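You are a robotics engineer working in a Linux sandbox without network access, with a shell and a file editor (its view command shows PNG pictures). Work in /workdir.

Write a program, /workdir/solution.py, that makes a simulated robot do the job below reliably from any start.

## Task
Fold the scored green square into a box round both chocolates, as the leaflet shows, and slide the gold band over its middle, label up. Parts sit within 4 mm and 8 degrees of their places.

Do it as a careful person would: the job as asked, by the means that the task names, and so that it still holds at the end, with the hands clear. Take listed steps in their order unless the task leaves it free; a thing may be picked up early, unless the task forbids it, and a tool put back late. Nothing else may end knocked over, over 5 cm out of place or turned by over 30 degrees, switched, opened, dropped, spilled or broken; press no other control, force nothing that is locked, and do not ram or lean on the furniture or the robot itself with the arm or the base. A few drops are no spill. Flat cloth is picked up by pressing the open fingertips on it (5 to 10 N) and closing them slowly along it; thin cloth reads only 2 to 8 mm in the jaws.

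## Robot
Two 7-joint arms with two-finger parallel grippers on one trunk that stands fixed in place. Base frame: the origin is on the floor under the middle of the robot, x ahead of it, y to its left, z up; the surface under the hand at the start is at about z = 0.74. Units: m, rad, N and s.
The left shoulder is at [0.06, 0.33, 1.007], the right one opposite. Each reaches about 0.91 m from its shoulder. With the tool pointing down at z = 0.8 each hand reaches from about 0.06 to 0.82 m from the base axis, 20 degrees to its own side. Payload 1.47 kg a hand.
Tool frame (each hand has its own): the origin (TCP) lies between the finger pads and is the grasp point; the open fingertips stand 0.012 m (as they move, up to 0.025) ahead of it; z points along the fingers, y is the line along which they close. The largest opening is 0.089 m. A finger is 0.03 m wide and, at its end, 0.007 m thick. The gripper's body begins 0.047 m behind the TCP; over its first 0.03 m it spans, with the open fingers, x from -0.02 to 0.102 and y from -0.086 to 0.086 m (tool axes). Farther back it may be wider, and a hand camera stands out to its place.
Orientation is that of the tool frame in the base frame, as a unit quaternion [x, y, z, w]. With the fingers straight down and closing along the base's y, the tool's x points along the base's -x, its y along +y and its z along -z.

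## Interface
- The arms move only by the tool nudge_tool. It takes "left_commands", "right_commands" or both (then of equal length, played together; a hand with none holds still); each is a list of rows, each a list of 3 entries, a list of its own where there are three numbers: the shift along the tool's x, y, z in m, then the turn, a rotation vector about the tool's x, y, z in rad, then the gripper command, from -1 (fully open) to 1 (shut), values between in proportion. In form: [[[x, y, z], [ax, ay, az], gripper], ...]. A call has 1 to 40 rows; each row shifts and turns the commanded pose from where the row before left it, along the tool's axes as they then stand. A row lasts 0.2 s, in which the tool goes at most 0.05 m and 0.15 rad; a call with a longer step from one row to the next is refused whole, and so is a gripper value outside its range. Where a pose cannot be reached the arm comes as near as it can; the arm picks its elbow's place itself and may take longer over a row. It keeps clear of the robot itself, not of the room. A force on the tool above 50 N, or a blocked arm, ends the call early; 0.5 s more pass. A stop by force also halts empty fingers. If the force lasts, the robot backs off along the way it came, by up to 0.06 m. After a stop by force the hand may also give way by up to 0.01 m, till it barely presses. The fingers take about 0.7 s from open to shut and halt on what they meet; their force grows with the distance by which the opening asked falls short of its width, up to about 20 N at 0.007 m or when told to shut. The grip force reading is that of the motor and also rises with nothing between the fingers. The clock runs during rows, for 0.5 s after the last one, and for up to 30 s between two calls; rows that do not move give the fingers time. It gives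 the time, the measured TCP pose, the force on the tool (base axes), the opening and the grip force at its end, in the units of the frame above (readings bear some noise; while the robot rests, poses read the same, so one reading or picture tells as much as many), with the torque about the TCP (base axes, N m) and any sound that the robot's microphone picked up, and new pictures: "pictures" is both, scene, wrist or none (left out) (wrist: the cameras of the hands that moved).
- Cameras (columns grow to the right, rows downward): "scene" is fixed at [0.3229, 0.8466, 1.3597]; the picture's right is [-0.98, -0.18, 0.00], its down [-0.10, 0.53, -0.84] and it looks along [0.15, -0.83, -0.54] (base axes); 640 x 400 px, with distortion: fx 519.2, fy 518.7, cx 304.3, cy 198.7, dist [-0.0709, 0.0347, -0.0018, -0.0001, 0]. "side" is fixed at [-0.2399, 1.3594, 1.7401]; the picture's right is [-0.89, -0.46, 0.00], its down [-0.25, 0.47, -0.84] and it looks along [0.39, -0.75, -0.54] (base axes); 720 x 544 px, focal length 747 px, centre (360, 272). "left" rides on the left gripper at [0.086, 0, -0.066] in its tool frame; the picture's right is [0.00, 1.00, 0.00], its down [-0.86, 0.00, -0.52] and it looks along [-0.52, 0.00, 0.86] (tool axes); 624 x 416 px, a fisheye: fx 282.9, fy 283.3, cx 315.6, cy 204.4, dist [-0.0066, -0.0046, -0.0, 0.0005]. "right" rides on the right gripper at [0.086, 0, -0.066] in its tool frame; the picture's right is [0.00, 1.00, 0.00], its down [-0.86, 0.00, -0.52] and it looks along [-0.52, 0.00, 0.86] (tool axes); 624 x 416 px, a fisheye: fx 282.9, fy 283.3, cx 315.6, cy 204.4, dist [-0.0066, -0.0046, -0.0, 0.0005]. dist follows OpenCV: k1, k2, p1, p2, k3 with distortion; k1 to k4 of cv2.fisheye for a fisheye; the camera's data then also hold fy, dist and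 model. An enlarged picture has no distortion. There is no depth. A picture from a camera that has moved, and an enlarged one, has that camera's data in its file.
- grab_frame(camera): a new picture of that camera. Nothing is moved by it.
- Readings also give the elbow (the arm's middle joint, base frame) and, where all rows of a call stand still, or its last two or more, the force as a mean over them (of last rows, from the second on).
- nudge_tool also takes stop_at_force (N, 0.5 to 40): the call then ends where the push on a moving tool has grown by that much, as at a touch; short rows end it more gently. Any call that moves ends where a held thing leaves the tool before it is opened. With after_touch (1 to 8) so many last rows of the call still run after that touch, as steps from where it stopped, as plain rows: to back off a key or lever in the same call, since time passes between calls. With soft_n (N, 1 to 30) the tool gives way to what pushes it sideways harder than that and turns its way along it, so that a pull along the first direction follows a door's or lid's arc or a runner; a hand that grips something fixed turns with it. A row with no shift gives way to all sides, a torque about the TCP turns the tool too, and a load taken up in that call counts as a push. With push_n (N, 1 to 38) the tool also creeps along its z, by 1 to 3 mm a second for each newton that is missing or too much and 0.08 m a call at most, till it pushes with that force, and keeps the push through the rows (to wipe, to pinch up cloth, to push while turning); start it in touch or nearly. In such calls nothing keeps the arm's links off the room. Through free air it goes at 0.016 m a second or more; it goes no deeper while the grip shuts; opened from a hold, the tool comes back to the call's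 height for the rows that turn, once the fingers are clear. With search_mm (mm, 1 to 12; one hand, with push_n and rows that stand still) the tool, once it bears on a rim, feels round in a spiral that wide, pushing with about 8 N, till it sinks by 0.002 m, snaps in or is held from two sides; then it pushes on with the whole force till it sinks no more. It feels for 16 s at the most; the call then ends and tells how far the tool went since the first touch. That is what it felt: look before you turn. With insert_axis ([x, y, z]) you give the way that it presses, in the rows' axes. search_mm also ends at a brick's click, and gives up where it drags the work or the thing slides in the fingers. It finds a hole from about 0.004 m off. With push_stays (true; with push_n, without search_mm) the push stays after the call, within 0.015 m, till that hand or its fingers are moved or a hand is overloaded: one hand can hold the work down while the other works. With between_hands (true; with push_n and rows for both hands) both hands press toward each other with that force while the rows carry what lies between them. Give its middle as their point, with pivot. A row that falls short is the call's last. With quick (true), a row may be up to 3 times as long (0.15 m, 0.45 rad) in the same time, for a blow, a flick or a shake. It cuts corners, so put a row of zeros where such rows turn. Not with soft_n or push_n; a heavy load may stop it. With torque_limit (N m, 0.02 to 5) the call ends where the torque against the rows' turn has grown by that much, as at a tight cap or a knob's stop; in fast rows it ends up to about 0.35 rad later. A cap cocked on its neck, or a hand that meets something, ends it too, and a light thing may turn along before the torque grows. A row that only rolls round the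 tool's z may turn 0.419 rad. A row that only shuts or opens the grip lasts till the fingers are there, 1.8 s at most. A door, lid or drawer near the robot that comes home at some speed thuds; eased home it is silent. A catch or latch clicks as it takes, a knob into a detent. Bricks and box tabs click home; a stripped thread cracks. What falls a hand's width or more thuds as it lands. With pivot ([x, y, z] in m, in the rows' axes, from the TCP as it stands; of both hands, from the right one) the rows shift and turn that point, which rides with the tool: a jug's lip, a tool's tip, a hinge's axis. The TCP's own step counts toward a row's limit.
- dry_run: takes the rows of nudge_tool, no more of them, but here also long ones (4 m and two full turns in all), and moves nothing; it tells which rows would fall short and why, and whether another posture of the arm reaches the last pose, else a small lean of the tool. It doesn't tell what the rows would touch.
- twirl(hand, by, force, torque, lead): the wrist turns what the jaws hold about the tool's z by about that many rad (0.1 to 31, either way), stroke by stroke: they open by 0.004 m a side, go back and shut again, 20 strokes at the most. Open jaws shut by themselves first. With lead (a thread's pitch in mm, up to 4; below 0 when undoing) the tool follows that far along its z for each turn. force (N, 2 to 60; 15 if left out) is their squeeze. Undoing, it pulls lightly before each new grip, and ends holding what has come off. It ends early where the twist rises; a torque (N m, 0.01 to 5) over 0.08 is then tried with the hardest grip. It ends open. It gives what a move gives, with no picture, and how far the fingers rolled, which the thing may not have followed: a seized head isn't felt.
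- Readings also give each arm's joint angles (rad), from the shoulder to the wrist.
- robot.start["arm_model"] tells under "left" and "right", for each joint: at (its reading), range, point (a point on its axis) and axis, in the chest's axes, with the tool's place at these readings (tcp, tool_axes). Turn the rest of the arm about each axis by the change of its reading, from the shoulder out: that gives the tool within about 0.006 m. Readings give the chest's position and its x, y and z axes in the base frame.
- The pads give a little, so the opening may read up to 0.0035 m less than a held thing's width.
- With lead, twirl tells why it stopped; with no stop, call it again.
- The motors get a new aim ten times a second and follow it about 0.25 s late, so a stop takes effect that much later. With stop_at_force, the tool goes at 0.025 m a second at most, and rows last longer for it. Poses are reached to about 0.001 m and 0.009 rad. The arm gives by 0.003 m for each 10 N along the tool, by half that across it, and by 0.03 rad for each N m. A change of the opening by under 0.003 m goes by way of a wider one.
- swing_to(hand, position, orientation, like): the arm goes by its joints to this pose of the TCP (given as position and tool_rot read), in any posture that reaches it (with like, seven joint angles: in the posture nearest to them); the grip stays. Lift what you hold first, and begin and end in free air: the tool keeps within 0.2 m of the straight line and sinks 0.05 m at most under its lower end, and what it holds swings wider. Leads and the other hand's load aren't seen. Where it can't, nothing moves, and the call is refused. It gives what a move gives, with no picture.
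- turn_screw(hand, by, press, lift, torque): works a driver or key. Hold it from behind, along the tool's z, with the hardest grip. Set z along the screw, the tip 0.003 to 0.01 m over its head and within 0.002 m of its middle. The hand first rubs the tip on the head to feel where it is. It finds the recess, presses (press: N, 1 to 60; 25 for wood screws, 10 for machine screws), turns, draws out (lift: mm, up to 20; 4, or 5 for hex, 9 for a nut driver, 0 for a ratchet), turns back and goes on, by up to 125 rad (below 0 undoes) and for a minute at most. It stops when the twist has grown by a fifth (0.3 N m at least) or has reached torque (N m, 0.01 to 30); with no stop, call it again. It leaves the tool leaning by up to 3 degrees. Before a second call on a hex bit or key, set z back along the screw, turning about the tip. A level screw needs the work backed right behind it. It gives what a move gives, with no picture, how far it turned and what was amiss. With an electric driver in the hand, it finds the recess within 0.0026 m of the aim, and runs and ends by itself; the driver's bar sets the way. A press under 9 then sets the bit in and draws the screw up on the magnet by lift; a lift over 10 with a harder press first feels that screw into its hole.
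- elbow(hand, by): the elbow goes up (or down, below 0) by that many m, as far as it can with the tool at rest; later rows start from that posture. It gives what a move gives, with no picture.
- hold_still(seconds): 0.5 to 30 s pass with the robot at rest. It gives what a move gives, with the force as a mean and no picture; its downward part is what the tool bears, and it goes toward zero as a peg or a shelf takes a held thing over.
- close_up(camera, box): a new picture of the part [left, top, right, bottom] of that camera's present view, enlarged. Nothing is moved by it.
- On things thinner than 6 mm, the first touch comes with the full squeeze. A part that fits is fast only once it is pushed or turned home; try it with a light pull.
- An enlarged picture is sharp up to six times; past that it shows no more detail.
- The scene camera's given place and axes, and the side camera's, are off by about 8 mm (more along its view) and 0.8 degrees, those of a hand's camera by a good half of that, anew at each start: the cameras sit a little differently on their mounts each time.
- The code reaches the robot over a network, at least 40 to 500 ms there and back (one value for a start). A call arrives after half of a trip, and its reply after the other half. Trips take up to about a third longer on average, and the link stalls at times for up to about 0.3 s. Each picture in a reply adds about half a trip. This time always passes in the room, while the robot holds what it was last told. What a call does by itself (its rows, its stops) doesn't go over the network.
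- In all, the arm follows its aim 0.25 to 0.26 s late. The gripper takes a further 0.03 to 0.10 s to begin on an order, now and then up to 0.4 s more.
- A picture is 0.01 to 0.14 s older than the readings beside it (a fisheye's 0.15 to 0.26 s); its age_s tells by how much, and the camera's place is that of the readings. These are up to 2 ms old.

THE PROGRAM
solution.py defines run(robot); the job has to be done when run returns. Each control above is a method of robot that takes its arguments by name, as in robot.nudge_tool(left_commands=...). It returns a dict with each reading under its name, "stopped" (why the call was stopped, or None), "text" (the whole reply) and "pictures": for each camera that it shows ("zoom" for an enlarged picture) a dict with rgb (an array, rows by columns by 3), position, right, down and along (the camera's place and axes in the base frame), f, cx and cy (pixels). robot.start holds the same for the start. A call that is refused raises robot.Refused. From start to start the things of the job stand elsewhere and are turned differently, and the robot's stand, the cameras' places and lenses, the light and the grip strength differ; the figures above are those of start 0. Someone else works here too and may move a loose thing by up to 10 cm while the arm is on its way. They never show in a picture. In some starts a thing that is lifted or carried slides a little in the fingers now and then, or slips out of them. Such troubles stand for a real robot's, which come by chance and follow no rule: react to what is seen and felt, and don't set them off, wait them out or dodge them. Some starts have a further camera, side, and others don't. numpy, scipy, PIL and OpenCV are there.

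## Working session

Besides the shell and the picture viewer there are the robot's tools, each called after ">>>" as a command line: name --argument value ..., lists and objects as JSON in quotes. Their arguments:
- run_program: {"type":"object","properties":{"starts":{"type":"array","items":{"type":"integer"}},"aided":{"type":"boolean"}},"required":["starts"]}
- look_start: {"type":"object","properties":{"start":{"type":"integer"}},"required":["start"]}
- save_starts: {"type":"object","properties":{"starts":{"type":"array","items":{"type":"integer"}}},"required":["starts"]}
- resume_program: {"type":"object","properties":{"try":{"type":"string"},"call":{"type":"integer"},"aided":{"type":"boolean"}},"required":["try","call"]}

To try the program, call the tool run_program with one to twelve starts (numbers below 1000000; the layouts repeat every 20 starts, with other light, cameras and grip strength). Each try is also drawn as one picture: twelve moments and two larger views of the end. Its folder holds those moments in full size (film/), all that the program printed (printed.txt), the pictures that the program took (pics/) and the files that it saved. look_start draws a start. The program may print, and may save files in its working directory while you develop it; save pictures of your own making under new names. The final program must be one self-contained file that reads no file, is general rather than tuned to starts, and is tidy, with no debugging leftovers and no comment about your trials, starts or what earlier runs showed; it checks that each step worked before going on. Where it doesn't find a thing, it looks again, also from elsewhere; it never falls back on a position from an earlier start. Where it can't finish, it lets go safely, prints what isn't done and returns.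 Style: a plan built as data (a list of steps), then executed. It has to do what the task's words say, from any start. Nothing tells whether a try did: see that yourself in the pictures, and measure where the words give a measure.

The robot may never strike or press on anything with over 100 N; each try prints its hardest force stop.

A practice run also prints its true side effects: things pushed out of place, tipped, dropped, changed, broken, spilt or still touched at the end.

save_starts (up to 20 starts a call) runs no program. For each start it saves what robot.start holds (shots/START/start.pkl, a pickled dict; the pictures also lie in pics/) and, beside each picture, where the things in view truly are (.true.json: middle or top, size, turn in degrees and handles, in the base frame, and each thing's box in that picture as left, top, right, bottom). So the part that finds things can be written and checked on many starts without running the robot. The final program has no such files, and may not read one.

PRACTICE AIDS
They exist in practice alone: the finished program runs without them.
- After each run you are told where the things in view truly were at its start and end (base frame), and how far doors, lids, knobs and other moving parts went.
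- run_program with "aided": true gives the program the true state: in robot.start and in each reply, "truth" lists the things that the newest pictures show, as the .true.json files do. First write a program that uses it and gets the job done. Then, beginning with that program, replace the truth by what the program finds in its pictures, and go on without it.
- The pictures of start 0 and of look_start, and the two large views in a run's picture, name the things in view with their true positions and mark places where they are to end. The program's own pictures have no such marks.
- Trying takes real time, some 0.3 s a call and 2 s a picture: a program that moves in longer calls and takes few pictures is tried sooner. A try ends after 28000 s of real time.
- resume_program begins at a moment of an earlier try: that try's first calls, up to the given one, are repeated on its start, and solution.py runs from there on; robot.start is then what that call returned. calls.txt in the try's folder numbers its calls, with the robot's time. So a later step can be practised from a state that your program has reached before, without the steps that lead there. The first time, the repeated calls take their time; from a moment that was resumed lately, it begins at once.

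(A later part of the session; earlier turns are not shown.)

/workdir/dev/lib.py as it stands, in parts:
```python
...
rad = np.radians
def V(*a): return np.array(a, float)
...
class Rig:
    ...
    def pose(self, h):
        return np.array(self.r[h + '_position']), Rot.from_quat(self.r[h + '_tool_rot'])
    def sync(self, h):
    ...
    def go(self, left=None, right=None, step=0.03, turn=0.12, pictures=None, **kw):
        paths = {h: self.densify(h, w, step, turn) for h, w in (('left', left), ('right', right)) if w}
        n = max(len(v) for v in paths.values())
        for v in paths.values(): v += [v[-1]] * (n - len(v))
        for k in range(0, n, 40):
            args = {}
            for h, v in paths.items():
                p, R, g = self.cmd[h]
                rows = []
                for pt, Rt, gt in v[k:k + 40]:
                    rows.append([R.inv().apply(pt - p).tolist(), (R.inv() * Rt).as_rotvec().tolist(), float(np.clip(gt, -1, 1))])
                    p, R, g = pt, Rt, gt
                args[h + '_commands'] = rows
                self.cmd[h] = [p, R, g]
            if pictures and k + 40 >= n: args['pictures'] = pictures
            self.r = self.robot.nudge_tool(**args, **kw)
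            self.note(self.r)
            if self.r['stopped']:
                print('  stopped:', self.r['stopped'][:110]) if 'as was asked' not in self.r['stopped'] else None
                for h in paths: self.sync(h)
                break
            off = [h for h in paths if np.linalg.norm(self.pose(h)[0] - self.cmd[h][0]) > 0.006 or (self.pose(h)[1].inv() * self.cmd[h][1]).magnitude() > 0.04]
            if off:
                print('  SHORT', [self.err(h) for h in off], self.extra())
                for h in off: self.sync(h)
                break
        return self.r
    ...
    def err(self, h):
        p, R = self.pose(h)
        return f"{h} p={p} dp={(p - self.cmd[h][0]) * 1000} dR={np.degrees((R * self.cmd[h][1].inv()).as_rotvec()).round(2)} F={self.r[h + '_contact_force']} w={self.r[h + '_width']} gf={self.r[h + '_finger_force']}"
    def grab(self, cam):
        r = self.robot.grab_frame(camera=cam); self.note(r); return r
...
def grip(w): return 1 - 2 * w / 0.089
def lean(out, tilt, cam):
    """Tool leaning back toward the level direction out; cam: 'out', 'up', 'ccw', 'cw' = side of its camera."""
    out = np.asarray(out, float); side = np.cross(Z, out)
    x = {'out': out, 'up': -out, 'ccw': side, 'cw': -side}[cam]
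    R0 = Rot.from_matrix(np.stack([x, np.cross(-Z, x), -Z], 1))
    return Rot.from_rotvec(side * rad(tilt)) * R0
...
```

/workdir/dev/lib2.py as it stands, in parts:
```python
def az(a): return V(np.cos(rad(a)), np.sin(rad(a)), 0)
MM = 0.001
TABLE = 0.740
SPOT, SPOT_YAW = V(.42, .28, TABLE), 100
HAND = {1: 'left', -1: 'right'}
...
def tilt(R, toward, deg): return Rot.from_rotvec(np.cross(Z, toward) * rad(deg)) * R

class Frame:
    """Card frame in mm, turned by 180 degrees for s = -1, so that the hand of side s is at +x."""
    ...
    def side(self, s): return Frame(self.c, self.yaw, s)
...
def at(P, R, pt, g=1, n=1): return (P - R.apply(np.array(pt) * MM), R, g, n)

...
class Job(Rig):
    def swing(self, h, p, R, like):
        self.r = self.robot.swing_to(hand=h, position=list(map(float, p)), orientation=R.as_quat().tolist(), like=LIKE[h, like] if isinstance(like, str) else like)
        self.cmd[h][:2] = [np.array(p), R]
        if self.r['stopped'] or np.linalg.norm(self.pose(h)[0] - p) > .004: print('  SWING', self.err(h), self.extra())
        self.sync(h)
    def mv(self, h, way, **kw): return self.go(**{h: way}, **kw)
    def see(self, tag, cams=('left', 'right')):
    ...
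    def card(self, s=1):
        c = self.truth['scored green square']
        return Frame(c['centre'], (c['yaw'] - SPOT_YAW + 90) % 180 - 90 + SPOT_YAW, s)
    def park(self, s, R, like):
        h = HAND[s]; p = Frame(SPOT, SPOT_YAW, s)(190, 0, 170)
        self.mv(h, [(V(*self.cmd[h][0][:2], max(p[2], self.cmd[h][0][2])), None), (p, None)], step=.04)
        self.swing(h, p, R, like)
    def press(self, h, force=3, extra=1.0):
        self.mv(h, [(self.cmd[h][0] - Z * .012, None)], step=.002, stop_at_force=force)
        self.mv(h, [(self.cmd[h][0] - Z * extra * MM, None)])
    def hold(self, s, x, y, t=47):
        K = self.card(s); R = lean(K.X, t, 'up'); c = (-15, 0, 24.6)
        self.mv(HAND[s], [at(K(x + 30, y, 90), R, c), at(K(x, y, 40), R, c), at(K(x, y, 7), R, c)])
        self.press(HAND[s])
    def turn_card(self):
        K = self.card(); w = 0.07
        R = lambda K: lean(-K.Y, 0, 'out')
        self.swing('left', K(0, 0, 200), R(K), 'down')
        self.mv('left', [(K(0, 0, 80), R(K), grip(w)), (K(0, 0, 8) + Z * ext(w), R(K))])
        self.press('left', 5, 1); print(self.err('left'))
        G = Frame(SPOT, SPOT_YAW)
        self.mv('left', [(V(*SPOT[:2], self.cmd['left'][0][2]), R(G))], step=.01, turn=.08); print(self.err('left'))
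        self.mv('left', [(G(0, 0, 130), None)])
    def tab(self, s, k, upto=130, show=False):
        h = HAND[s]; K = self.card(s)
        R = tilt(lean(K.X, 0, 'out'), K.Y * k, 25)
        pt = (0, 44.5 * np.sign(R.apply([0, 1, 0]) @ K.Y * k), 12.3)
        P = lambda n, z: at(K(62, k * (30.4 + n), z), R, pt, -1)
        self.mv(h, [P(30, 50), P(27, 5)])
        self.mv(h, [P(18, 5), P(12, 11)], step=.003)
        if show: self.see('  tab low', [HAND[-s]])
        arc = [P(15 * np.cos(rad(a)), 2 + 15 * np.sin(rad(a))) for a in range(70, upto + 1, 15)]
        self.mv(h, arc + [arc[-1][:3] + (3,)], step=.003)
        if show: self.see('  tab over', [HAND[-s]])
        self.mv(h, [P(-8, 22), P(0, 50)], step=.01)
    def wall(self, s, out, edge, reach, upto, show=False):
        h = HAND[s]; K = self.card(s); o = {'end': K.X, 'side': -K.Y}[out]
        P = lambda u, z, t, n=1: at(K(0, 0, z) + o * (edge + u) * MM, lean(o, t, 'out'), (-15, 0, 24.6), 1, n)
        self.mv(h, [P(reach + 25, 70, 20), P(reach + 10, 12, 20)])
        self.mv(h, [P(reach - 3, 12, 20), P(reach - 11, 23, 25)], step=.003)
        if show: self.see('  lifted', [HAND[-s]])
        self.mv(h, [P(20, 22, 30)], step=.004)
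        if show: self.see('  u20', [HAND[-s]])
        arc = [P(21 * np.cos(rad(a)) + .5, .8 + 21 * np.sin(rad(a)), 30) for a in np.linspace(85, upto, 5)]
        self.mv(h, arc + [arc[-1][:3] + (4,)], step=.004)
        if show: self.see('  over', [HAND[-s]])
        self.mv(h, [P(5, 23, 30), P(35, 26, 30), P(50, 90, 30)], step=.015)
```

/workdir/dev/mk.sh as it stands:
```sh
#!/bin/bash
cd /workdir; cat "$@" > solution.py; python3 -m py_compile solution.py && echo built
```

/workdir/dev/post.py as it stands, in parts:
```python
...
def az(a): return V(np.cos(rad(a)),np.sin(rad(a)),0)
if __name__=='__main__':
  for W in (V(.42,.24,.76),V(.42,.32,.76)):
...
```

>>> run_program --starts '[9]' --aided true

```text
start 9: the program ran to its end; ended at 87 s after 83 calls; force stops 0; side effects: none; picture: runs/012_start9/film.png
truly, at the start (base frame, m): scored green square middle [0.418, 0.191, 0.741], turned 173.0 degrees; gold paper band middle [0.534, 0.031, 0.758], turned 35.0 degrees; round chocolate middle [0.64, -0.218, 0.749], turned -166.0 degrees; round chocolate middle [0.608, -0.099, 0.749], turned -47.0 degrees; swap trimmings board middle [0.439, -0.156, 0.743], turned -89.0 degrees; scored green square back point middle [0.409, 0.118, 0.751], turned to 16.0 degrees (shut 90.0, open 0.0); scored green square left back tab middle [0.468, 0.146, 0.746], turned to 22.0 degrees (shut 90.0, open 0.0); scored green square back wall middle [0.413, 0.145, 0.743], turned to 9.0 degrees (shut 90.0, open 0.0); scored green square left point middle [0.498, 0.181, 0.749], turned to 16.0 degrees (shut 90.0, open 0.0); scored green square left wall middle [0.475, 0.184, 0.743], turned to 8.9 degrees (shut 90.0, open 0.0); scored green square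 left front tab middle [0.477, 0.223, 0.746], turned to 22.0 degrees (shut 90.0, open 0.0); scored green square right back tab middle [0.358, 0.159, 0.746], turned to 22.0 degrees (shut 90.0, open 0.0); scored green square front point middle [0.426, 0.263, 0.751], turned to 16.0 degrees (shut 86.0, open 0.0); scored green square front wall middle [0.423, 0.236, 0.743], turned to 9.0 degrees (shut 90.0, open 0.0); scored green square right wall middle [0.36, 0.197, 0.743], turned to 8.9 degrees (shut 90.0, open 0.0); scored green square right point middle [0.337, 0.2, 0.749], turned to 16.0 degrees (shut 90.0, open 0.0)
truly, at the end (base frame, m): scored green square middle [0.426, 0.23, 0.741], turned 147.0 degrees; gold paper band middle [0.534, 0.031, 0.758], turned 35.0 degrees; round chocolate middle [0.64, -0.218, 0.749], turned -166.0 degrees; round chocolate middle [0.608, -0.099, 0.749], turned -47.0 degrees; scored green square front wall middle [0.451, 0.268, 0.742], turned to 7.4 degrees (shut 90.0, open 0.0); scored green square right front tab middle [0.4, 0.292, 0.745], turned to 22.0 degrees (shut 90.0, open 0.0); scored green square front point middle [0.466, 0.291, 0.75], turned to 16.0 degrees (shut 86.0, open 0.0); scored green square right wall middle [0.377, 0.261, 0.742], turned to 5.4 degrees (shut 90.0, open 0.0); scored green square right point middle [0.357, 0.274, 0.747], turned to 16.0 degrees (shut 90.0, open 0.0); scored green square back wall middle [0.402, 0.191, 0.742], turned to 7.3 degrees (shut 90.0, open 0.0); scored green square right back tab middle [0.359, 0.227, 0.745], turned to 22.0 degrees (shut 90.0, open 0.0); scored green square left front tab middle [0.494, 0.232, 0.745], turned to 22.0 degrees (shut 90.0, open 0.0);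 scored green square left wall middle [0.475, 0.198, 0.742], turned to 6.3 degrees (shut 90.0, open 0.0); scored green square back point middle [0.387, 0.168, 0.75], turned to 16.0 degrees (shut 90.0, open 0.0); scored green square left back tab middle [0.452, 0.167, 0.745], turned to 22.0 degrees (shut 90.0, open 0.0); scored green square left point middle [0.495, 0.186, 0.748], turned to 16.0 degrees (shut 90.0, open 0.0)
truly, parts that move: scored green square back point turns from 90 (shut) to 0 (open) degrees: 16 at the start, 16 to 16 on the way, 16 at the end; scored green square left back tab turns from 90 (shut) to 0 (open) degrees: 22 at the start, 22 to 22 on the way, 22 at the end; scored green square back wall turns from 90 (shut) to 0 (open) degrees: 9 at the start, 1.6 to 9.3 on the way, 7.3 at the end; scored green square left point turns from 90 (shut) to 0 (open) degrees: 16 at the start, 16 to 16 on the way, 16 at the end; scored green square left wall turns from 90 (shut) to 0 (open) degrees: 8.9 at the start, 0.3 to 9.3 on the way, 6.3 at the end; scored green square left front tab turns from 90 (shut) to 0 (open) degrees: 22 at the start, 22 to 22 on the way, 22 at the end; scored green square right back tab turns from 90 (shut) to 0 (open) degrees: 22 at the start, 22 to 22 on the way, 22 at the end; scored green square front point turns from 86 (shut) to 0 (open) degrees: 16 at the start, 16 to 16 on the way, 16 at the end
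start           22   ?  22  22 |  9   9 | 16  16 |  9   9 | 16  16 | [0.418, 0.191, 0.741] 173 t0 F[[1.0, 0.0, 0.2], [-0.1, -0.6, 0.0]]
w=0.07 dia=0 F=2 step=0.01,0.08 asked [0. 0. 0.] -20 got [ 0. -2.  0.] -2.0 [0.3, -0.7, 0.9] ([0.1, -0.3, 1.0], [0.01, -0.01, -0.03])
w=0.07 dia=0 F=12 step=0.01,0.08 asked [0. 0. 0.] -20 got [3. 1. 0.] -14.0 [-1.5, 0.8, 6.7] ([0.4, -0.9, 5.8], [0.01, 0.02, 0.1])
w=0.07 dia=0 F=5 step=0.01,0.02 asked [0. 0. 0.] -20 got [0. 1. 0.] -14.0 [0.0, -0.9, 1.4] ([0.5, -0.1, 3.0], [0.05, 0.0, 0.07])
w=0.07 dia=0 F=5 step=0.01,0.14 asked [0. 0. 0.] -20 got [1. 0. 0.] -7.0 [0.5, -0.5, 2.4] ([-0.3, 0.4, 3.2], [0.0, -0.01, 0.05])
w=0.07 dia=0 F=2 step=0.01,0.08 asked [ 0. 40.  0.] 0 got [-3. 19.  0.] -1.0 [0.2, 0.6, 0.3] ([-0.1, 0.7, -0.6], [0.03, -0.03, 0.01])
w=0.07 dia=0 F=12 step=0.01,0.08 asked [ 0. 40.  0.] 0 got [ 4. 27.  0.] 1.0 [-0.9, 0.1, 6.0] ([0.0, -2.5, 8.1], [-0.09, -0.08, -0.06])
w=0.07 dia=0 F=5 step=0.003,0.08 asked [  0. -40.   0.] 0 got [  0. -29.   0.] 1.0 [-1.0, -0.3, 2.7] ([-0.4, 0.1, 3.2], [0.07, 0.04, 0.02])
w=0.07 dia=30 F=5 step=0.01,0.08 asked [0. 0. 0.] 20 got [ 0. -1.  0.] 12.0 [0.4, -0.8, 2.9] ([-0.3, 0.3, 4.1], [0.0, 0.05, -0.03])
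w=0.08 dia=0 F=5 step=0.01,0.08 asked [0. 0. 0.] 20 got [0. 0. 0.] 11.0 [-0.4, -0.1, 2.2] ([0.2, -1.0, 2.4], [-0.03, 0.01, -0.04])
w=0.08 dia=30 F=5 step=0.01,0.08 asked [0. 0. 0.] -20 got [0. 3. 0.] -12.0 [0.3, 0.5, 2.2] ([0.2, -0.2, 2.0], [0.02, -0.02, 0.02])
w=0.03 dia=0 F=5 step=0.01,0.08 asked [ 0. 40.  0.] 0 got [ 3. 20.  0.] -1.0 [-1.4, -0.6, 2.3] ([-1.3, -0.7, 2.5], [0.02, 0.0, -0.03])
end             22  22  22  22 |  5   6 | 16  16 |  7   7 | 16  16 | [0.426, 0.23, 0.741] 147 t0 F[[0.4, 0.5, -0.1], [0.2, -0.1, 0.6]]
```

```bash
cd /workdir; cat > dev/fake.py <<'E'
"""Ideal robot: plays the rows and reports gripper-gripper and gripper-table clearance."""
import sys,pickle,numpy as np,importlib.util,inspect
from scipy.spatial.transform import Rotation as Rot
def ext(w): return -29.7+np.sqrt(55**2-(w/2-9)**2)
def boxes(w):
    e=ext(w); k=50+36*w/89
    B={'f+':(-16,16,w/2,w/2+7,e-40,e),'f-':(-16,16,-w/2-7,-w/2,e-40,e),'r+':(-8,8,w/2,w/2+13,e-45,e-8),'r-':(-8,8,-w/2-13,-w/2,e-45,e-8),
       'knuck':(-16,16,-k,k,-65,e-45),'body':(-22,22,-53,53,-80,-47),'body2':(-38,38,-53,53,-155,-80),'cam':(75,111,-22,22,-101,-64),'stalk':(38,80,-8,8,-128,-90),
       'block':(-58,-33,-30,30,-122,-78),'wrist':(-48,48,-48,48,-290,-155)}
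    return {n:np.array(b,float).reshape(3,2) for n,b in B.items()}
def pts(b):
    g=[np.linspace(lo,hi,max(2,int((hi-lo)/9)+1)) for lo,hi in b]
    P=np.stack(np.meshgrid(*g,indexing='ij'),-1).reshape(-1,3)
    return P[((P==b[:,0])|(P==b[:,1])).sum(1)>=2]
def gap(a,b):
    best=(1e9,)
    for (p,R,w),(p2,R2,w2),sw in ((a,b,0),(b,a,1)):
        B2=boxes(w2)
        for n,bx in boxes(w).items():
            Q=R2.inv().apply(R.apply(pts(bx))+(p-p2)*1000)
            for m,c in B2.items():
                d=np.maximum(c[:,0]-Q,Q-c[:,1]); s=(np.linalg.norm(np.maximum(d,0),axis=1)+np.minimum(d.max(1),0)).min()
                if s<best[0]: best=(s,)+((m,n) if sw else (n,m))
    return best
def low(a):
    p,R,w=a
    return min(((R.apply(pts(b))[:,2].min()+p[2]*1000-740),n) for n,b in boxes(w).items() if n[0] not in 'fr')
class Fake:
    class Refused(Exception): pass
    def __init__(s,truth):
        s.start=pickle.load(open('shots/9/start.pkl','rb')); s.truth=truth; s.start['truth']=truth
        s.h={h:[np.array(s.start[h+'_position']),Rot.from_quat(s.start[h+'_tool_rot']),89.] for h in('left','right')}
    def reply(s):
        r=dict(s.start); r['stopped']=None
        for h,(p,R,w) in s.h.items(): r[h+'_position']=p.tolist(); r[h+'_tool_rot']=R.as_quat().tolist(); r[h+'_width']=w/1000
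        return r
    def nudge_tool(s,left_commands=None,right_commands=None,**kw):
        worst=(1e9,); lo=(1e9,)
        for i in range(len(left_commands or right_commands)):
            for h,c in(('left',left_commands),('right',right_commands)):
                if not c: continue
                d,a,g=c[i]; p,R,w=s.h[h]; p2=p+R.apply(d); w=44.5*(1-g); R2=R*Rot.from_rotvec(a)
                if kw.get('stop_at_force'):
                    z=min(R2.apply(pts(boxes(w)[n]))[:,2].min() for n in('f+','f-'))/1000+p2[2]
                    if z<.7405: p2=p2+[0,0,.7405-z]; s.h[h]=[p2,R2,w]; r=s.reply(); r['stopped']='as was asked'; return r
                s.h[h]=[p2,R2,w]; lo=min(lo,low(s.h[h])+(h,))
            if np.linalg.norm(s.h['left'][0]-s.h['right'][0])<.3: worst=min(worst,gap(s.h['left'],s.h['right'])+(i,))
        if worst[0]<12 or lo[0]<12:
            f=[f'{x.function}:{x.lineno}' for x in inspect.stack()[1:6] if x.function not in('go','mv','<module>')]
            print('   CLOSE',f,'gap %.0f'%worst[0],worst[1:],'low %.0f'%lo[0],lo[1:])
        return s.reply()
    def swing_to(s,hand,position,orientation,like=None): s.h[hand][:2]=np.array(position),Rot.from_quat(orientation); return s.reply()
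    def grab_frame(s,camera): return s.reply()
    def hold_still(s,seconds): return s.reply()
if __name__=='__main__':
    sp=importlib.util.spec_from_file_location('sol','solution.py'); m=importlib.util.module_from_spec(sp); sp.loader.exec_module(m)
    T=[dict(name='scored green square',centre=[*m.SPOT[:2],.741],yaw=m.SPOT_YAW,tilt=0),dict(name='gold paper band',centre=[.5,0,.758],yaw=70,tilt=0,foot_top_z=[.74,.776])]+[dict(name='round chocolate',centre=[.4,y,.749],yaw=0,tilt=0) for y in(-.1,0)]
    m.Job.see=lambda *a,**k:None
    m.run(Fake(T))
E
python3 - <<'E'
s=open('/workdir/dev/lib2.py').read()
a=s.index("    def turn_card"); 
s=s[:a]+'''    def turn_card(self):
        w = 0.056; G = Frame(SPOT, SPOT_YAW); R = lambda yaw: lean(az(yaw - 90), 0, 'out')
        K = self.card(); self.swing('left', K(0, 0, 200), R(K.yaw), 'down')
        for i in range(14):
            self.grab('left'); K = self.card()
            d, a = G.c - K.c, G.yaw - K.yaw
            print('   card off by', d / MM, a)
            if np.linalg.norm(d) < .008 and abs(a) < 3: break
            f = 1 / max(1, np.linalg.norm(d) / .045, abs(a) / 30); d, a = d * f, a * f
            slip = .22
            p = K.c - d * slip + Z * ext(w)
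            self.mv('left', [(p + Z * .03, R(K.yaw - a * slip), grip(w)), (p + Z * .005, None)])
            self.press('left', 2, 2.5)
            self.mv('left', [(self.cmd['left'][0] + d * (1 + 2 * slip), R(K.yaw + a * (1 + slip)))], step=.006, turn=.05)
            self.mv('left', [(self.cmd['left'][0] + Z * .06, None)])
    def tab(self, s, k, upto=130, show=False):
        h = HAND[s]; K = self.card(s); t = 6 if k > 0 else 20
        R = tilt(lean(K.X, 0, 'out'), K.Y * k, t)
        pt = (0, 44.5 * np.sign(R.apply([0, 1, 0]) @ K.Y * k), 12.3); z0 = 2 + 7 * np.sin(rad(t))
        P = lambda n, z: at(K(62, k * (30.4 + n), z), R, pt, -1)
        self.mv(h, [P(28, 50), P(26, z0)])
        self.mv(h, [P(19.5 - t / 20, z0), P(17, 7.5), P(14, 11.5), P(9, 14)], step=.002)
        if show: self.see('  tab low', [HAND[-s]])
        arc = [P(15 * np.cos(rad(a)), 2 + 15 * np.sin(rad(a))) for a in range(70, upto + 1, 15)]
        self.mv(h, arc + [arc[-1][:3] + (4,)], step=.003)
        if show: self.see('  tab over', [HAND[-s]])
        self.mv(h, [P(-8, 22), P(0, 50)], step=.01)
    def wall(self, s, out, edge, reach, upto, show=False):
        h = HAND[s]; K = self.card(s); o = {'end': K.X, 'side': -K.Y}[out]
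        P = lambda u, z, t, n=1: at(K(0, 0, z) + o * (edge + u) * MM, lean(o, t, 'out'), (-15, 0, 24.6), 1, n)
        self.mv(h, [P(reach + 25, 70, 12), P(reach + 8, 8.5, 12)])
        self.mv(h, [P(reach - 1, 8.5, 12), P(reach - 5, 15, 20), P(reach - 12, 23, 28)], step=.003)
        if show: self.see('  lifted', [HAND[-s]])
        self.mv(h, [P(20, 22, 30)], step=.004)
        if show: self.see('  u20', [HAND[-s]])
        arc = [P(21 * np.cos(rad(a)) + .5, .8 + 21 * np.sin(rad(a)), 30) for a in np.linspace(85, upto, 5)]
        self.mv(h, arc + [arc[-1][:3] + (4,)], step=.004)
        if show: self.see('  over', [HAND[-s]])
        self.mv(h, [P(5, 23, 30), P(35, 26, 30), P(50, 90, 30)], step=.015)
'''
open('/workdir/dev/lib2.py','w').write(s)
E
cat > dev/e6.py <<'E'

def run(robot):
    g = Job(robot); G = Frame(SPOT, SPOT_YAW)
    g.swing('right', G.side(-1)(300, 0, 220), lean(-G.X, 47, 'up'), 'hold')
    g.see('start')
    g.turn_card(); g.see('turned')
    g.park(1, lean(G.X, 0, 'out'), 'end')
    g.hold(-1, 20, 0, 50); g.see('held')
    g.tab(1, 1, show=True); g.tab(1, -1, show=True); g.see('tabs')
    g.park(-1, lean(-G.X, 0, 'out'), 'end'); g.park(1, lean(G.X, 47, 'up'), 'hold')
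    g.hold(1, 20, 0, 50)
    g.tab(-1, 1); g.tab(-1, -1); g.see('tabs')
    g.wall(-1, 'end', 45, 53.5, 96, True); g.see('short')
    g.park(1, lean(G.X, 20, 'out'), 'end'); g.park(-1, lean(-G.X, 47, 'up'), 'hold')
    g.hold(-1, 10, 0, 47); g.see('held')
    g.wall(1, 'end', 45, 53.5, 96); g.see('short')
    g.park(1, lean(-G.Y, 20, 'out'), 'side')
    g.hold(-1, 15, -14, 45); g.see('held')
    g.wall(1, 'side', 32, 65, 125, True); g.see('long')
    g.park(-1, lean(G.Y, 20, 'out'), 'side'); g.park(1, lean(G.X, 47, 'up'), 'hold')
    g.hold(1, 15, -14, 45); g.see('held')
    g.wall(-1, 'side', 32, 65, 125, True); g.see('long')
E
dev/mk.sh dev/lib.py dev/lib2.py dev/e6.py; time python3 dev/fake.py
```

```text
built
   card off by [0. 0. 0.] 0
   CLOSE ['tab:191', 'run:218'] gap 11 ('block', 'cam', 5) low 43 ('knuck', 'left')
   CLOSE ['tab:192', 'run:218'] gap 11 ('block', 'cam', 12) low 43 ('knuck', 'left')
   CLOSE ['tab:195', 'run:218'] gap 11 ('block', 'cam', 2) low 54 ('knuck', 'left')
   CLOSE ['tab:197', 'run:218'] gap 11 ('block', 'cam', 0) low 62 ('knuck', 'left')
   CLOSE ['tab:191', 'run:218'] gap 11 ('block', 'cam', 0) low 32 ('knuck', 'left')
   CLOSE ['tab:192', 'run:218'] gap 11 ('block', 'cam', 11) low 32 ('knuck', 'left')
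   CLOSE ['tab:195', 'run:218'] gap 11 ('block', 'cam', 3) low 42 ('knuck', 'left')
   CLOSE ['tab:197', 'run:218'] gap 11 ('block', 'cam', 1) low 50 ('knuck', 'left')
   CLOSE ['park:162', 'run:219'] gap 4 ('block', 'f+', 3) low 64 ('knuck', 'right')
   CLOSE ['tab:191', 'run:221'] gap 11 ('cam', 'block', 6) low 43 ('knuck', 'right')
   CLOSE ['tab:192', 'run:221'] gap 11 ('cam', 'block', 12) low 43 ('knuck', 'right')
   CLOSE ['tab:195', 'run:221'] gap 11 ('cam', 'block', 0) low 54 ('knuck', 'right')
   CLOSE ['tab:197', 'run:221'] gap 11 ('cam', 'block', 0) low 62 ('knuck', 'right')
   CLOSE ['tab:191', 'run:221'] gap 11 ('cam', 'block', 0) low 32 ('knuck', 'right')
   CLOSE ['tab:192', 'run:221'] gap 11 ('cam', 'block', 10) low 32 ('knuck', 'right')
   CLOSE ['tab:195', 'run:221'] gap 11 ('cam', 'block', 3) low 42 ('knuck', 'right')
   CLOSE ['tab:197', 'run:221'] gap 11 ('cam', 'block', 1) low 50 ('knuck', 'right')
   CLOSE ['wall:207', 'run:228'] gap 6 ('knuck', 'knuck', 8) low 32 ('cam', 'left')
   CLOSE ['wall:207', 'run:231'] gap 6 ('knuck', 'knuck', 8) low 32 ('cam', 'right')
real	0m6.879s
user	0m6.394s
sys	0m0.333s
```

```bash
cd /workdir; sed -i 's/, 30)/, 25)/g; s/23, 28)/23, 25)/' dev/lib2.py; grep -n "25)" dev/lib2.py | cut -c1-170; sed -i 's/abs(a) \/ 25)/abs(a) \/ 30)/' dev/lib2.py
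python3 - <<'E'
s=open('/workdir/dev/e6.py').read()
s=s.replace("20, 0, 50","24, 0, 53").replace("g.park(-1, lean(-G.X, 0, 'out'), 'end'); g.park(1, lean(G.X, 47, 'up'), 'hold')","g.park(1, lean(G.X, 47, 'up'), 'hold'); g.park(-1, lean(-G.X, 0, 'out'), 'end')")
s=s.replace("g.park(1, lean(G.X, 20, 'out'), 'end'); g.park(-1, lean(-G.X, 47, 'up'), 'hold')","g.park(-1, lean(-G.X, 47, 'up'), 'hold'); g.park(1, lean(G.X, 20, 'out'), 'end')")
s=s.replace("g.park(-1, lean(G.Y, 20, 'out'), 'side'); g.park(1, lean(G.X, 47, 'up'), 'hold')","g.park(1, lean(G.X, 47, 'up'), 'hold'); g.park(-1, lean(G.Y, 20, 'out'), 'side')")
s=s.replace("    g.hold(-1, 15, -14, 45)","    g.mv('right', [(g.cmd['right'][0] + Z * .02, None)]); g.hold(-1, 18, -14, 45)").replace("15, -14","18, -14")
open('/workdir/dev/e6.py','w').write(s)
E
dev/mk.sh dev/lib.py dev/lib2.py dev/e6.py; time python3 dev/fake.py
```

```text
87:        self.mv(h, [P(reach - 1, 8.5, 12), P(reach - 5, 15, 20), P(reach - 12, 23, 25)], step=.003)
89:        self.mv(h, [P(20, 22, 25)], step=.004)
91:        arc = [P(21 * np.cos(rad(a)) + .5, .8 + 21 * np.sin(rad(a)), 25) for a in np.linspace(85, upto, 5)]
94:        self.mv(h, [P(5, 23, 25), P(35, 26, 25), P(50, 90, 25)], step=.015)
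built
   card off by [0. 0. 0.] 0
   CLOSE ['wall:207', 'run:228'] gap 3 ('knuck', 'knuck', 8) low 45 ('cam', 'left')
   CLOSE ['wall:209', 'run:228'] gap 10 ('knuck', 'body', 0) low 48 ('cam', 'left')
   CLOSE ['wall:207', 'run:231'] gap 3 ('knuck', 'knuck', 8) low 45 ('cam', 'right')
   CLOSE ['wall:209', 'run:231'] gap 10 ('body', 'knuck', 0) low 48 ('cam', 'right')
real	0m6.539s
user	0m6.288s
sys	0m0.217s
```

```bash
cd /workdir; python3 - <<'E'
s=open('/workdir/dev/lib2.py').read()
s=s.replace("P = lambda u, z, t, n=1: at(K(0, 0, z) + o","P = lambda u, z, t, n=1: at(K(np.clip(14 - u, 0, 18) * (out == 'side'), 0, z) + o")
open('/workdir/dev/lib2.py','w').write(s)
E
dev/mk.sh dev/lib.py dev/lib2.py dev/e6.py; python3 dev/fake.py
```

```text
built
   card off by [0. 0. 0.] 0
   CLOSE ['wall:207', 'run:228'] gap 3 ('knuck', 'knuck', 11) low 45 ('cam', 'left')
   CLOSE ['wall:209', 'run:228'] gap 11 ('knuck', 'knuck', 0) low 48 ('cam', 'left')
   CLOSE ['wall:207', 'run:231'] gap 3 ('knuck', 'knuck', 11) low 45 ('cam', 'right')
   CLOSE ['wall:209', 'run:231'] gap 11 ('knuck', 'knuck', 0) low 48 ('cam', 'right')
```

>>> run_program --starts '[9]' --aided true

```text
start 9: the program ran to its end; ended at 206 s after 126 calls; force stops 0; side effects: swap card is still touched; picture: runs/013_start9/film.png
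truly, at the start (base frame, m): scored green square middle [0.418, 0.191, 0.741], turned 173.0 degrees; gold paper band middle [0.534, 0.031, 0.758], turned 35.0 degrees; round chocolate middle [0.64, -0.218, 0.749], turned -166.0 degrees; round chocolate middle [0.608, -0.099, 0.749], turned -47.0 degrees; swap trimmings board middle [0.439, -0.156, 0.743], turned -89.0 degrees; scored green square back point middle [0.409, 0.118, 0.751], turned to 16.0 degrees (shut 90.0, open 0.0); scored green square left back tab middle [0.468, 0.146, 0.746], turned to 22.0 degrees (shut 90.0, open 0.0); scored green square back wall middle [0.413, 0.145, 0.743], turned to 9.0 degrees (shut 90.0, open 0.0); scored green square left point middle [0.498, 0.181, 0.749], turned to 16.0 degrees (shut 90.0, open 0.0); scored green square left wall middle [0.475, 0.184, 0.743], turned to 8.9 degrees (shut 90.0, open 0.0); scored green square left front tab middle [0.477, 0.223, 0.746], turned to 22.0 degrees (shut 90.0, open 0.0); scored green square right back tab middle [0.358, 0.159, 0.746], turned to 22.0 degrees (shut 90.0, open 0.0); scored green square front point middle [0.426, 0.263, 0.751], turned to 16.0 degrees (shut 86.0, open 0.0); scored green square front wall middle [0.423, 0.236, 0.743], turned to 9.0 degrees (shut 90.0, open 0.0); scored green square right wall middle [0.36, 0.197, 0.743], turned to 8.9 degrees (shut 90.0, open 0.0); scored green square right point middle [0.337, 0.2, 0.749], turned to 16.0 degrees (shut 90.0, open 0.0)
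truly, at the end (base frame, m): scored green square middle [0.428, 0.247, 0.741], turned 104.0 degrees; gold paper band middle [0.534, 0.031, 0.758], turned 35.0 degrees; round chocolate middle [0.64, -0.218, 0.749], turned -166.0 degrees; round chocolate middle [0.608, -0.099, 0.749], turned -47.0 degrees; scored green square front wall middle [0.466, 0.256, 0.753], turned to 60.1 degrees (shut 90.0, open 0.0); scored green square right front tab middle [0.448, 0.308, 0.751], turned to 66.2 degrees (shut 90.0, open 0.0); scored green square right wall middle [0.414, 0.303, 0.743], turned to 11.1 degrees (shut 90.0, open 0.0); scored green square front point middle [0.475, 0.259, 0.779], turned to 18.0 degrees (shut 86.0, open 0.0); scored green square right back tab middle [0.382, 0.292, 0.751], turned to 65.6 degrees (shut 90.0, open 0.0); scored green square back wall middle [0.39, 0.238, 0.753], turned to 61.7 degrees (shut 90.0, open 0.0); scored green square right point middle [0.409, 0.325, 0.751], turned to 17.9 degrees (shut 90.0, open 0.0); scored green square back point middle [0.382, 0.236, 0.78], turned to 18.1 degrees (shut 90.0, open 0.0); scored green square left front tab middle [0.472, 0.208, 0.754], turned to 68.4 degrees (shut 90.0, open 0.0); scored green square left wall middle [0.441, 0.193, 0.749], turned to 37.6 degrees (shut 90.0, open 0.0); scored green square left back tab middle [0.407, 0.192, 0.754], turned to 69.2 degrees (shut 90.0, open 0.0); scored green square left point middle [0.445, 0.177, 0.766], turned to 18.0 degrees (shut 90.0, open 0.0)
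truly, parts that move: scored green square back point turns from 90 (shut) to 0 (open) degrees: 16 at the start, 16 to 20.5 on the way, 18.1 at the end; scored green square left back tab turns from 90 (shut) to 0 (open) degrees: 22 at the start, 22 to 128.4 on the way, 69.2 at the end; scored green square back wall turns from 90 (shut) to 0 (open) degrees: 9 at the start, 4.9 to 118.1 on the way, 61.7 at the end; scored green square left point turns from 90 (shut) to 0 (open) degrees: 16 at the start, 16 to 20 on the way, 18 at the end; scored green square left wall turns from 90 (shut) to 0 (open) degrees: 8.9 at the start, 3.5 to 94.9 on the way, 37.6 at the end; scored green square left front tab turns from 90 (shut) to 0 (open) degrees: 22 at the start, 22 to 126.8 on the way, 68.4 at the end; scored green square right back tab turns from 90 (shut) to 0 (open) degrees: 22 at the start, 22 to 119.1 on the way, 65.6 at the end; scored green square front point turns from 86 (shut) to 0 (open) degrees: 16 at the start, 16 to 21.3 on the way, 18 at the end
1] 100 t0 F[[0.9, 0.0, -1.2], [-0.7, 0.6, 3.8]]
tabs            62  66  22  22 |  8   9 | 16  16 |  9   9 | 16  16 | [0.421, 0.28, 0.741] 100 t0 F[[0.2, 0.1, -0.1], [0.3, -0.9, 3.2]]
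tabs            62  66  67  66 |  8   8 | 16  16 |  9   9 | 16  16 | [0.421, 0.279, 0.741] 100 t0 F[[0.0, -0.3, 2.7], [0.0, -0.6, 0.1]]
  lifted        62  66  67  66 |  8  24 | 16  20 |  9   9 | 16  16 | [0.421, 0.279, 0.741] 100 t0 F[[0.6, -0.3, 4.0], [0.4, -0.2, -0.1]]
  u20           62  66  67  66 |  8  46 | 16  19 |  9   9 | 16  16 | [0.421, 0.279, 0.741] 100 t0 F[[-0.8, -0.8, 3.8], [0.3, -0.1, -1.5]]
  over          62  66  67  66 |  8  95 | 16  18 |  5   5 | 16  16 | [0.421, 0.28, 0.741] 100 t0 F[[-0.5, 0.5, 4.4], [1.2, -1.4, 0.2]]
short           62  66  67  66 |  8  48 | 16  18 |  7   7 | 16  16 | [0.421, 0.28, 0.741] 100 t0 F[[0.3, 0.2, 3.0], [-0.6, 1.0, 0.0]]
held            62  66  67  66 |  8  48 | 16  18 |  7   7 | 16  16 | [0.421, 0.28, 0.741] 100 t0 F[[-0.5, 0.5, -0.3], [-0.6, -0.9, 0.3]]
short           62  66  67  66 | 13  42 | 18  18 |  8   8 | 16  16 | [0.428, 0.247, 0.741] 100 t0 F[[0.7, -0.5, -0.1], [0.4, 0.2, 0.0]]
held            62  66  67  66 | 13  42 | 18  18 |  8   8 | 16  16 | [0.428, 0.247, 0.741] 100 t0 F[[0.3, -0.4, 0.2], [0.6, -0.8, 2.0]]
  lifted        62  66  67  66 | 13  42 | 18  18 |  8  18 | 16  21 | [0.427, 0.247, 0.741] 100 t0 F[[-0.1, 0.5, -0.7], [0.2, 0.0, 2.4]]
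  u20           62  66  67  66 | 13  42 | 18  18 |  8  45 | 16  21 | [0.427, 0.247, 0.741] 100 t0 F[[1.4, 0.0, 0.2], [0.5, 0.5, 3.9]]
  over          62 116  67 123 | 12  41 | 18  18 |  8 117 | 16  18 | [0.425, 0.248, 0.741] 102 t0 F[[0.0, 0.1, 0.3], [-1.0, 0.3, 3.0]]
long            62  66  67  68 | 12  39 | 18  18 |  8  60 | 16  18 | [0.425, 0.248, 0.741] 102 t0 F[[-0.2, -0.2, -0.1], [-0.2, 1.0, 2.9]]
held            62  66  67  68 | 12  39 | 18  18 |  8  60 | 16  18 | [0.426, 0.247, 0.741] 102 t0 F[[-0.8, -0.6, 2.8], [0.6, 0.0, -0.2]]
  lifted        62  66  67  68 | 12  39 | 18  18 | 18  60 | 20  18 | [0.426, 0.247, 0.741] 102 t0 F[[-0.7, -1.2, 4.1], [0.9, -1.3, -0.1]]
  u20           62  66  67  68 | 12  39 | 18  18 | 46  60 | 20  18 | [0.426, 0.247, 0.741] 102 t0 F[[-0.7, -0.4, 3.4], [-0.6, -0.5, 0.9]]
  over         118  66 124  68 | 12  40 | 18  18 |118  60 | 18  18 | [0.428, 0.247, 0.741] 104 t0 F[[0.4, 0.6, 3.0], [-1.0, -0.9, 1.3]]
long            66  66  69  68 | 11  38 | 18  18 | 62  60 | 18  18 | [0.428, 0.247, 0.741] 104 t0 F[[0.6, 0.9, 3.6], [-0.3, -0.9, 0.5]]
```

```bash
cd /workdir; python3 - <<'E'
s=open('/workdir/dev/lib2.py').read()
s=s.replace("V(.42, .28, TABLE)","V(.42, .29, TABLE)")
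s=s.replace("at(K(x, y, 7), R, c)])\n        self.press(HAND[s])","at(K(x, y, 3), R, c)])\n        self.press(HAND[s], 3, .7); print('   hold at', (self.pose(HAND[s])[0] + R.apply(V(*c) * MM) - K(x, y, 0)) / MM, self.r[HAND[s] + '_contact_force'])")
s=s.replace("arc[-1][:3] + (4,)","arc[-1][:3] + (12,)")
s+='''    def chocs(self):
        for c in ('left', 'right', 'scene', 'side'):
            if c in self.robot.start['pictures'] or c in HAND.values():
                self.grab(c); C = [np.array(t['centre']) for k, t in self.fresh.items() if 'choc' in k]
                for p in C:
                    if all(np.linalg.norm(p - q) > .02 for q in self.seen): self.seen.append(p)
    def chocolate(self, s, p, t=27):
        h = HAND[s]; G = Frame(SPOT, SPOT_YAW, s); R = lean(G.X, t, 'up'); c = (-4, 0, ext(.04) / MM)
        self.mv(h, [at(p + Z * .13, R, c, grip(.07))]); self.mv(h, [at(p + Z * .04, R, c, grip(.07)), at(p - Z * .0015, R, c, grip(.07))], step=.015)
        self.mv(h, [(None, None, 1, 5)]); print(self.err(h))
        K = self.card(s); R = lean(K.X, t, 'up')
        self.mv(h, [at(p + Z * .12, R, c), at(K(21.5, 0, 110), R, c)]); self.mv(h, [at(K(21.5, 0, 40), R, c), at(K(21.5, 0, 9.5), R, c)], step=.008)
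        print(self.err(h)); self.mv(h, [(None, None, grip(.047), 4)]); self.see('  put')
        self.mv(h, [at(K(24, 0, 30), R, c, None), at(K(60, 0, 130), R, c, None)], step=.01)
'''
open('/workdir/dev/lib2.py','w').write(s)
s=open('/workdir/dev/e6.py').read()
s=s.replace("g.hold(-1, 10, 0, 47)","g.hold(-1, 2, 0, 45)").replace("125, True","138").replace(", show=True","").replace("96, True","98").replace("53.5, 96","53.5, 98").replace("18, -14, 45","14, -16, 42")
s=s.replace("    g.see('start')","    g.see('start'); g.seen = []; g.chocs()")
s+='''    g.park(-1, lean(-G.X, 27, 'up'), 'hold'); g.park(1, lean(G.X, 27, 'up'), 'hold'); g.see('walls')
    C = sorted(g.seen, key=lambda p: p[1]); print(C)
    g.chocolate(-1, C[0]); g.see('choc'); g.mv('right', [(V(.42, -.2, .95), None)])
    g.chocolate(1, C[1]); g.see('choc')
    g.mv('right', [(G(-130, 0, 130), lean(-G.X, 50, 'up'))]); g.see('end')
    print([(t['centre'], t['tilt']) for k, t in g.fresh.items() if 'choc' in k])
'''
open('/workdir/dev/e6.py','w').write(s)
E
dev/mk.sh dev/lib.py dev/lib2.py dev/e6.py; python3 dev/fake.py | grep CLOSE
```

```text
built
   CLOSE ['wall:207', 'run:242'] gap 1 ('knuck', 'knuck', 13) low 42 ('cam', 'left')
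   CLOSE ['wall:209', 'run:242'] gap 11 ('knuck', 'knuck', 0) low 46 ('cam', 'left')
   CLOSE ['wall:207', 'run:245'] gap 1 ('knuck', 'knuck', 13) low 42 ('cam', 'right')
   CLOSE ['wall:209', 'run:245'] gap 11 ('knuck', 'knuck', 0) low 46 ('cam', 'right')
```

```bash
cd /workdir; sed -i 's/np.clip(14 - u, 0, 18)/np.clip(18 - u, 0, 30)/' dev/lib2.py; dev/mk.sh dev/lib.py dev/lib2.py dev/e6.py; python3 dev/fake.py | grep CLOSE
```

```text
built
   CLOSE ['wall:207', 'run:242'] gap 2 ('knuck', 'knuck', 13) low 42 ('cam', 'left')
   CLOSE ['wall:209', 'run:242'] gap 11 ('knuck', 'knuck', 0) low 46 ('cam', 'left')
   CLOSE ['wall:207', 'run:245'] gap 2 ('knuck', 'knuck', 13) low 42 ('cam', 'right')
   CLOSE ['wall:209', 'run:245'] gap 11 ('knuck', 'knuck', 0) low 46 ('cam', 'right')
```

>>> run_program --starts '[9]' --aided true

```text
start 9: the program ran to its end; ended at 276 s after 149 calls; force stops 0; side effects: swap sweet0 broken; swap sweet1 broken; picture: runs/014_start9/film.png
truly, at the start (base frame, m): scored green square middle [0.418, 0.191, 0.741], turned 173.0 degrees; gold paper band middle [0.534, 0.031, 0.758], turned 35.0 degrees; round chocolate middle [0.64, -0.218, 0.749], turned -166.0 degrees; round chocolate middle [0.608, -0.099, 0.749], turned -47.0 degrees; swap trimmings board middle [0.439, -0.156, 0.743], turned -89.0 degrees; scored green square back point middle [0.409, 0.118, 0.751], turned to 16.0 degrees (shut 90.0, open 0.0); scored green square left back tab middle [0.468, 0.146, 0.746], turned to 22.0 degrees (shut 90.0, open 0.0); scored green square back wall middle [0.413, 0.145, 0.743], turned to 9.0 degrees (shut 90.0, open 0.0); scored green square left point middle [0.498, 0.181, 0.749], turned to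 16.0 degrees (shut 90.0, open 0.0); scored green square left wall middle [0.475, 0.184, 0.743], turned to 8.9 degrees (shut 90.0, open 0.0); scored green square left front tab middle [0.477, 0.223, 0.746], turned to 22.0 degrees (shut 90.0, open 0.0); scored green square right back tab middle [0.358, 0.159, 0.746], turned to 22.0 degrees (shut 90.0, open 0.0); scored green square front point middle [0.426, 0.263, 0.751], turned to 16.0 degrees (shut 86.0, open 0.0); scored green square front wall middle [0.423, 0.236, 0.743], turned to 9.0 degrees (shut 90.0, open 0.0); scored green square right wall middle [0.36, 0.197, 0.743], turned to 8.9 degrees (shut 90.0, open 0.0); scored green square right point middle [0.337, 0.2, 0.749], turned to 16.0 degrees (shut 90.0, open 0.0)
truly, at the end (base frame, m): scored green square middle [0.429, 0.258, 0.74], turned 104.0 degrees; gold paper band middle [0.534, 0.031, 0.758], turned 35.0 degrees; round chocolate middle [0.436, 0.235, 0.75], turned -163.0 degrees; round chocolate middle [0.425, 0.279, 0.75], turned -42.0 degrees; scored green square left point middle [0.447, 0.189, 0.767], turned to 17.9 degrees (shut 90.0, open 0.0); scored green square left back tab middle [0.41, 0.204, 0.754], turned to 79.7 degrees (shut 90.0, open 0.0); scored green square left wall middle [0.443, 0.205, 0.749], turned to 39.2 degrees (shut 90.0, open 0.0); scored green square left front tab middle [0.472, 0.22, 0.754], turned to 78.3 degrees (shut 90.0, open 0.0); scored green square back point middle [0.386, 0.247, 0.781], turned to 3.9 degrees (shut 90.0, open 0.0); scored green square front point middle [0.474, 0.27, 0.781], turned to 11.0 degrees (shut 86.0, open 0.0); scored green square right point middle [0.41, 0.336, 0.754],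 turned to 17.9 degrees (shut 90.0, open 0.0); scored green square right back tab middle [0.385, 0.302, 0.752], turned to 75.1 degrees (shut 90.0, open 0.0); scored green square right front tab middle [0.448, 0.318, 0.752], turned to 74.5 degrees (shut 90.0, open 0.0); scored green square right wall middle [0.415, 0.314, 0.744], turned to 15.4 degrees (shut 90.0, open 0.0); scored green square back wall middle [0.394, 0.249, 0.754], turned to 71.2 degrees (shut 90.0, open 0.0); scored green square front wall middle [0.466, 0.268, 0.753], turned to 66.8 degrees (shut 90.0, open 0.0)
truly, parts that move: scored green square back point turns from 90 (shut) to 0 (open) degrees: 16 at the start, -3.3 to 20.7 on the way, 3.9 at the end; scored green square left back tab turns from 90 (shut) to 0 (open) degrees: 22 at the start, 22 to 141.4 on the way, 79.7 at the end; scored green square back wall turns from 90 (shut) to 0 (open) degrees: 9 at the start, 3.7 to 131.9 on the way, 71.2 at the end; scored green square left point turns from 90 (shut) to 0 (open) degrees: 16 at the start, 16 to 19.8 on the way, 17.9 at the end; scored green square left wall turns from 90 (shut) to 0 (open) degrees: 8.9 at the start, 3.9 to 95.4 on the way, 39.2 at the end; scored green square left front tab turns from 90 (shut) to 0 (open) degrees: 22 at the start, 22 to 138.8 on the way, 78.3 at the end; scored green square right back tab turns from 90 (shut) to 0 (open) degrees: 22 at the start, 22 to 133.2 on the way, 75.1 at the end; scored green square front point turns from 86 (shut) to 0 (open) degrees: 16 at the start, 3.8 to 20.8 on the way, 11 at the end
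66  69  70  68 |  8  51 | 16  18 |  7   7 | 16  16 | [0.422, 0.288, 0.741] 100 t0 F[[-0.5, 0.8, 1.8], [-0.4, -0.2, -0.2]]
   hold at [0.3739 0.9547 0.9986] [0.2, -0.2, -0.5]
held            66  69  70  68 |  8  50 | 16  18 |  7   7 | 16  16 | [0.422, 0.288, 0.741] 100 t0 F[[-0.9, 0.9, 0.9], [0.2, -0.2, -0.5]]
short           66  69  70  68 | 16  46 | 18  18 |  8   8 | 16  16 | [0.428, 0.257, 0.741] 99 t0 F[[-0.4, -0.2, -0.6], [-0.1, -0.1, 0.5]]
   hold at [ 0.7817 -1.3214  0.9817] [0.9, 0.2, 1.4]
held            66  69  70  68 | 16  46 | 18  18 |  8   8 | 16  16 | [0.429, 0.258, 0.741] 99 t0 F[[-0.1, -0.7, 0.1], [0.9, 0.2, 1.4]]
long            66  74  70  78 | 16  40 | 18  18 |  8  70 | 16  11 | [0.427, 0.259, 0.741] 102 t0 F[[-0.6, -0.5, 0.8], [0.2, 0.8, 2.5]]
   hold at [0.8651 0.082  0.8817] [-1.2, 0.6, 2.8]
held            66  74  70  78 | 16  40 | 18  18 |  8  70 | 16  11 | [0.427, 0.258, 0.741] 102 t0 F[[-1.2, 0.6, 2.8], [0.3, -0.2, 1.1]]
long            75  74  80  78 | 15  39 | 18  18 | 72  70 |  4  11 | [0.429, 0.258, 0.741] 104 t0 F[[0.5, -0.5, 4.3], [0.2, -1.2, -0.1]]
walls           75  74  80  78 | 15  39 | 18  18 | 72  70 |  4  11 | [0.429, 0.258, 0.741] 104 t0 F[[0.1, -0.7, -0.7], [0.1, 0.1, 0.5]]
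[array([ 0.64 , -0.218,  0.749]), array([ 0.608, -0.099,  0.749])]
right p=[ 0.6431 -0.2239  0.7731] dp=[1.812  1.4048 2.2317] dR=[-0.13 -0.19  0.14] F=[-1.8, -0.5, 2.3] w=0.0325 gf=25.8
right p=[0.4372 0.2286 0.7742] dp=[ 1.2042 -1.3415  1.3317] dR=[-0.11 -0.22  0.07] F=[-0.2, 0.0, -0.4] w=0.0316 gf=23.7
  put           75  74  80  78 | 15  39 | 18  18 | 71  69 |  4  11 | [0.429, 0.258, 0.74] 104 t0 F[[0.4, -0.1, 0.5], [-0.6, 0.1, 0.0]]
choc            75  74  80  78 | 15  39 | 18  18 | 71  69 |  4  11 | [0.429, 0.258, 0.74] 104 t0 F[[0.4, 0.6, 0.3], [-1.1, 1.0, -0.4]]
left p=[ 0.609  -0.0911  0.7723] dp=[2.288  0.5952 1.4317] dR=[-0.05 -0.45 -0.05] F=[0.4, -0.3, 2.1] w=0.03 gf=23.4
left p=[0.4228 0.2878 0.7734] dp=[0.7958 1.7415 0.5317] dR=[-0.04 -0.51  0.23] F=[0.8, -0.5, 0.7] w=0.03 gf=23.4
  put           75  74  80  78 | 15  39 | 18  18 | 71  67 |  4  11 | [0.429, 0.258, 0.74] 104 t0 F[[-0.1, 0.0, 0.4], [-0.2, -0.1, 0.1]]
choc            75  74  80  78 | 15  39 | 18  18 | 71  67 |  4  11 | [0.429, 0.258, 0.74] 104 t0 F[[-0.3, 0.0, 0.5], [0.1, 0.4, -0.1]]
end             75  74  80  78 | 15  39 | 18  18 | 71  67 |  4  11 | [0.429, 0.258, 0.74] 104 t0 F[[0.0, -0.3, 0.6], [0.1, -0.8, 0.5]]
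[([0.436, 0.235, 0.75], 0), ([0.425, 0.279, 0.75], 0)]
```

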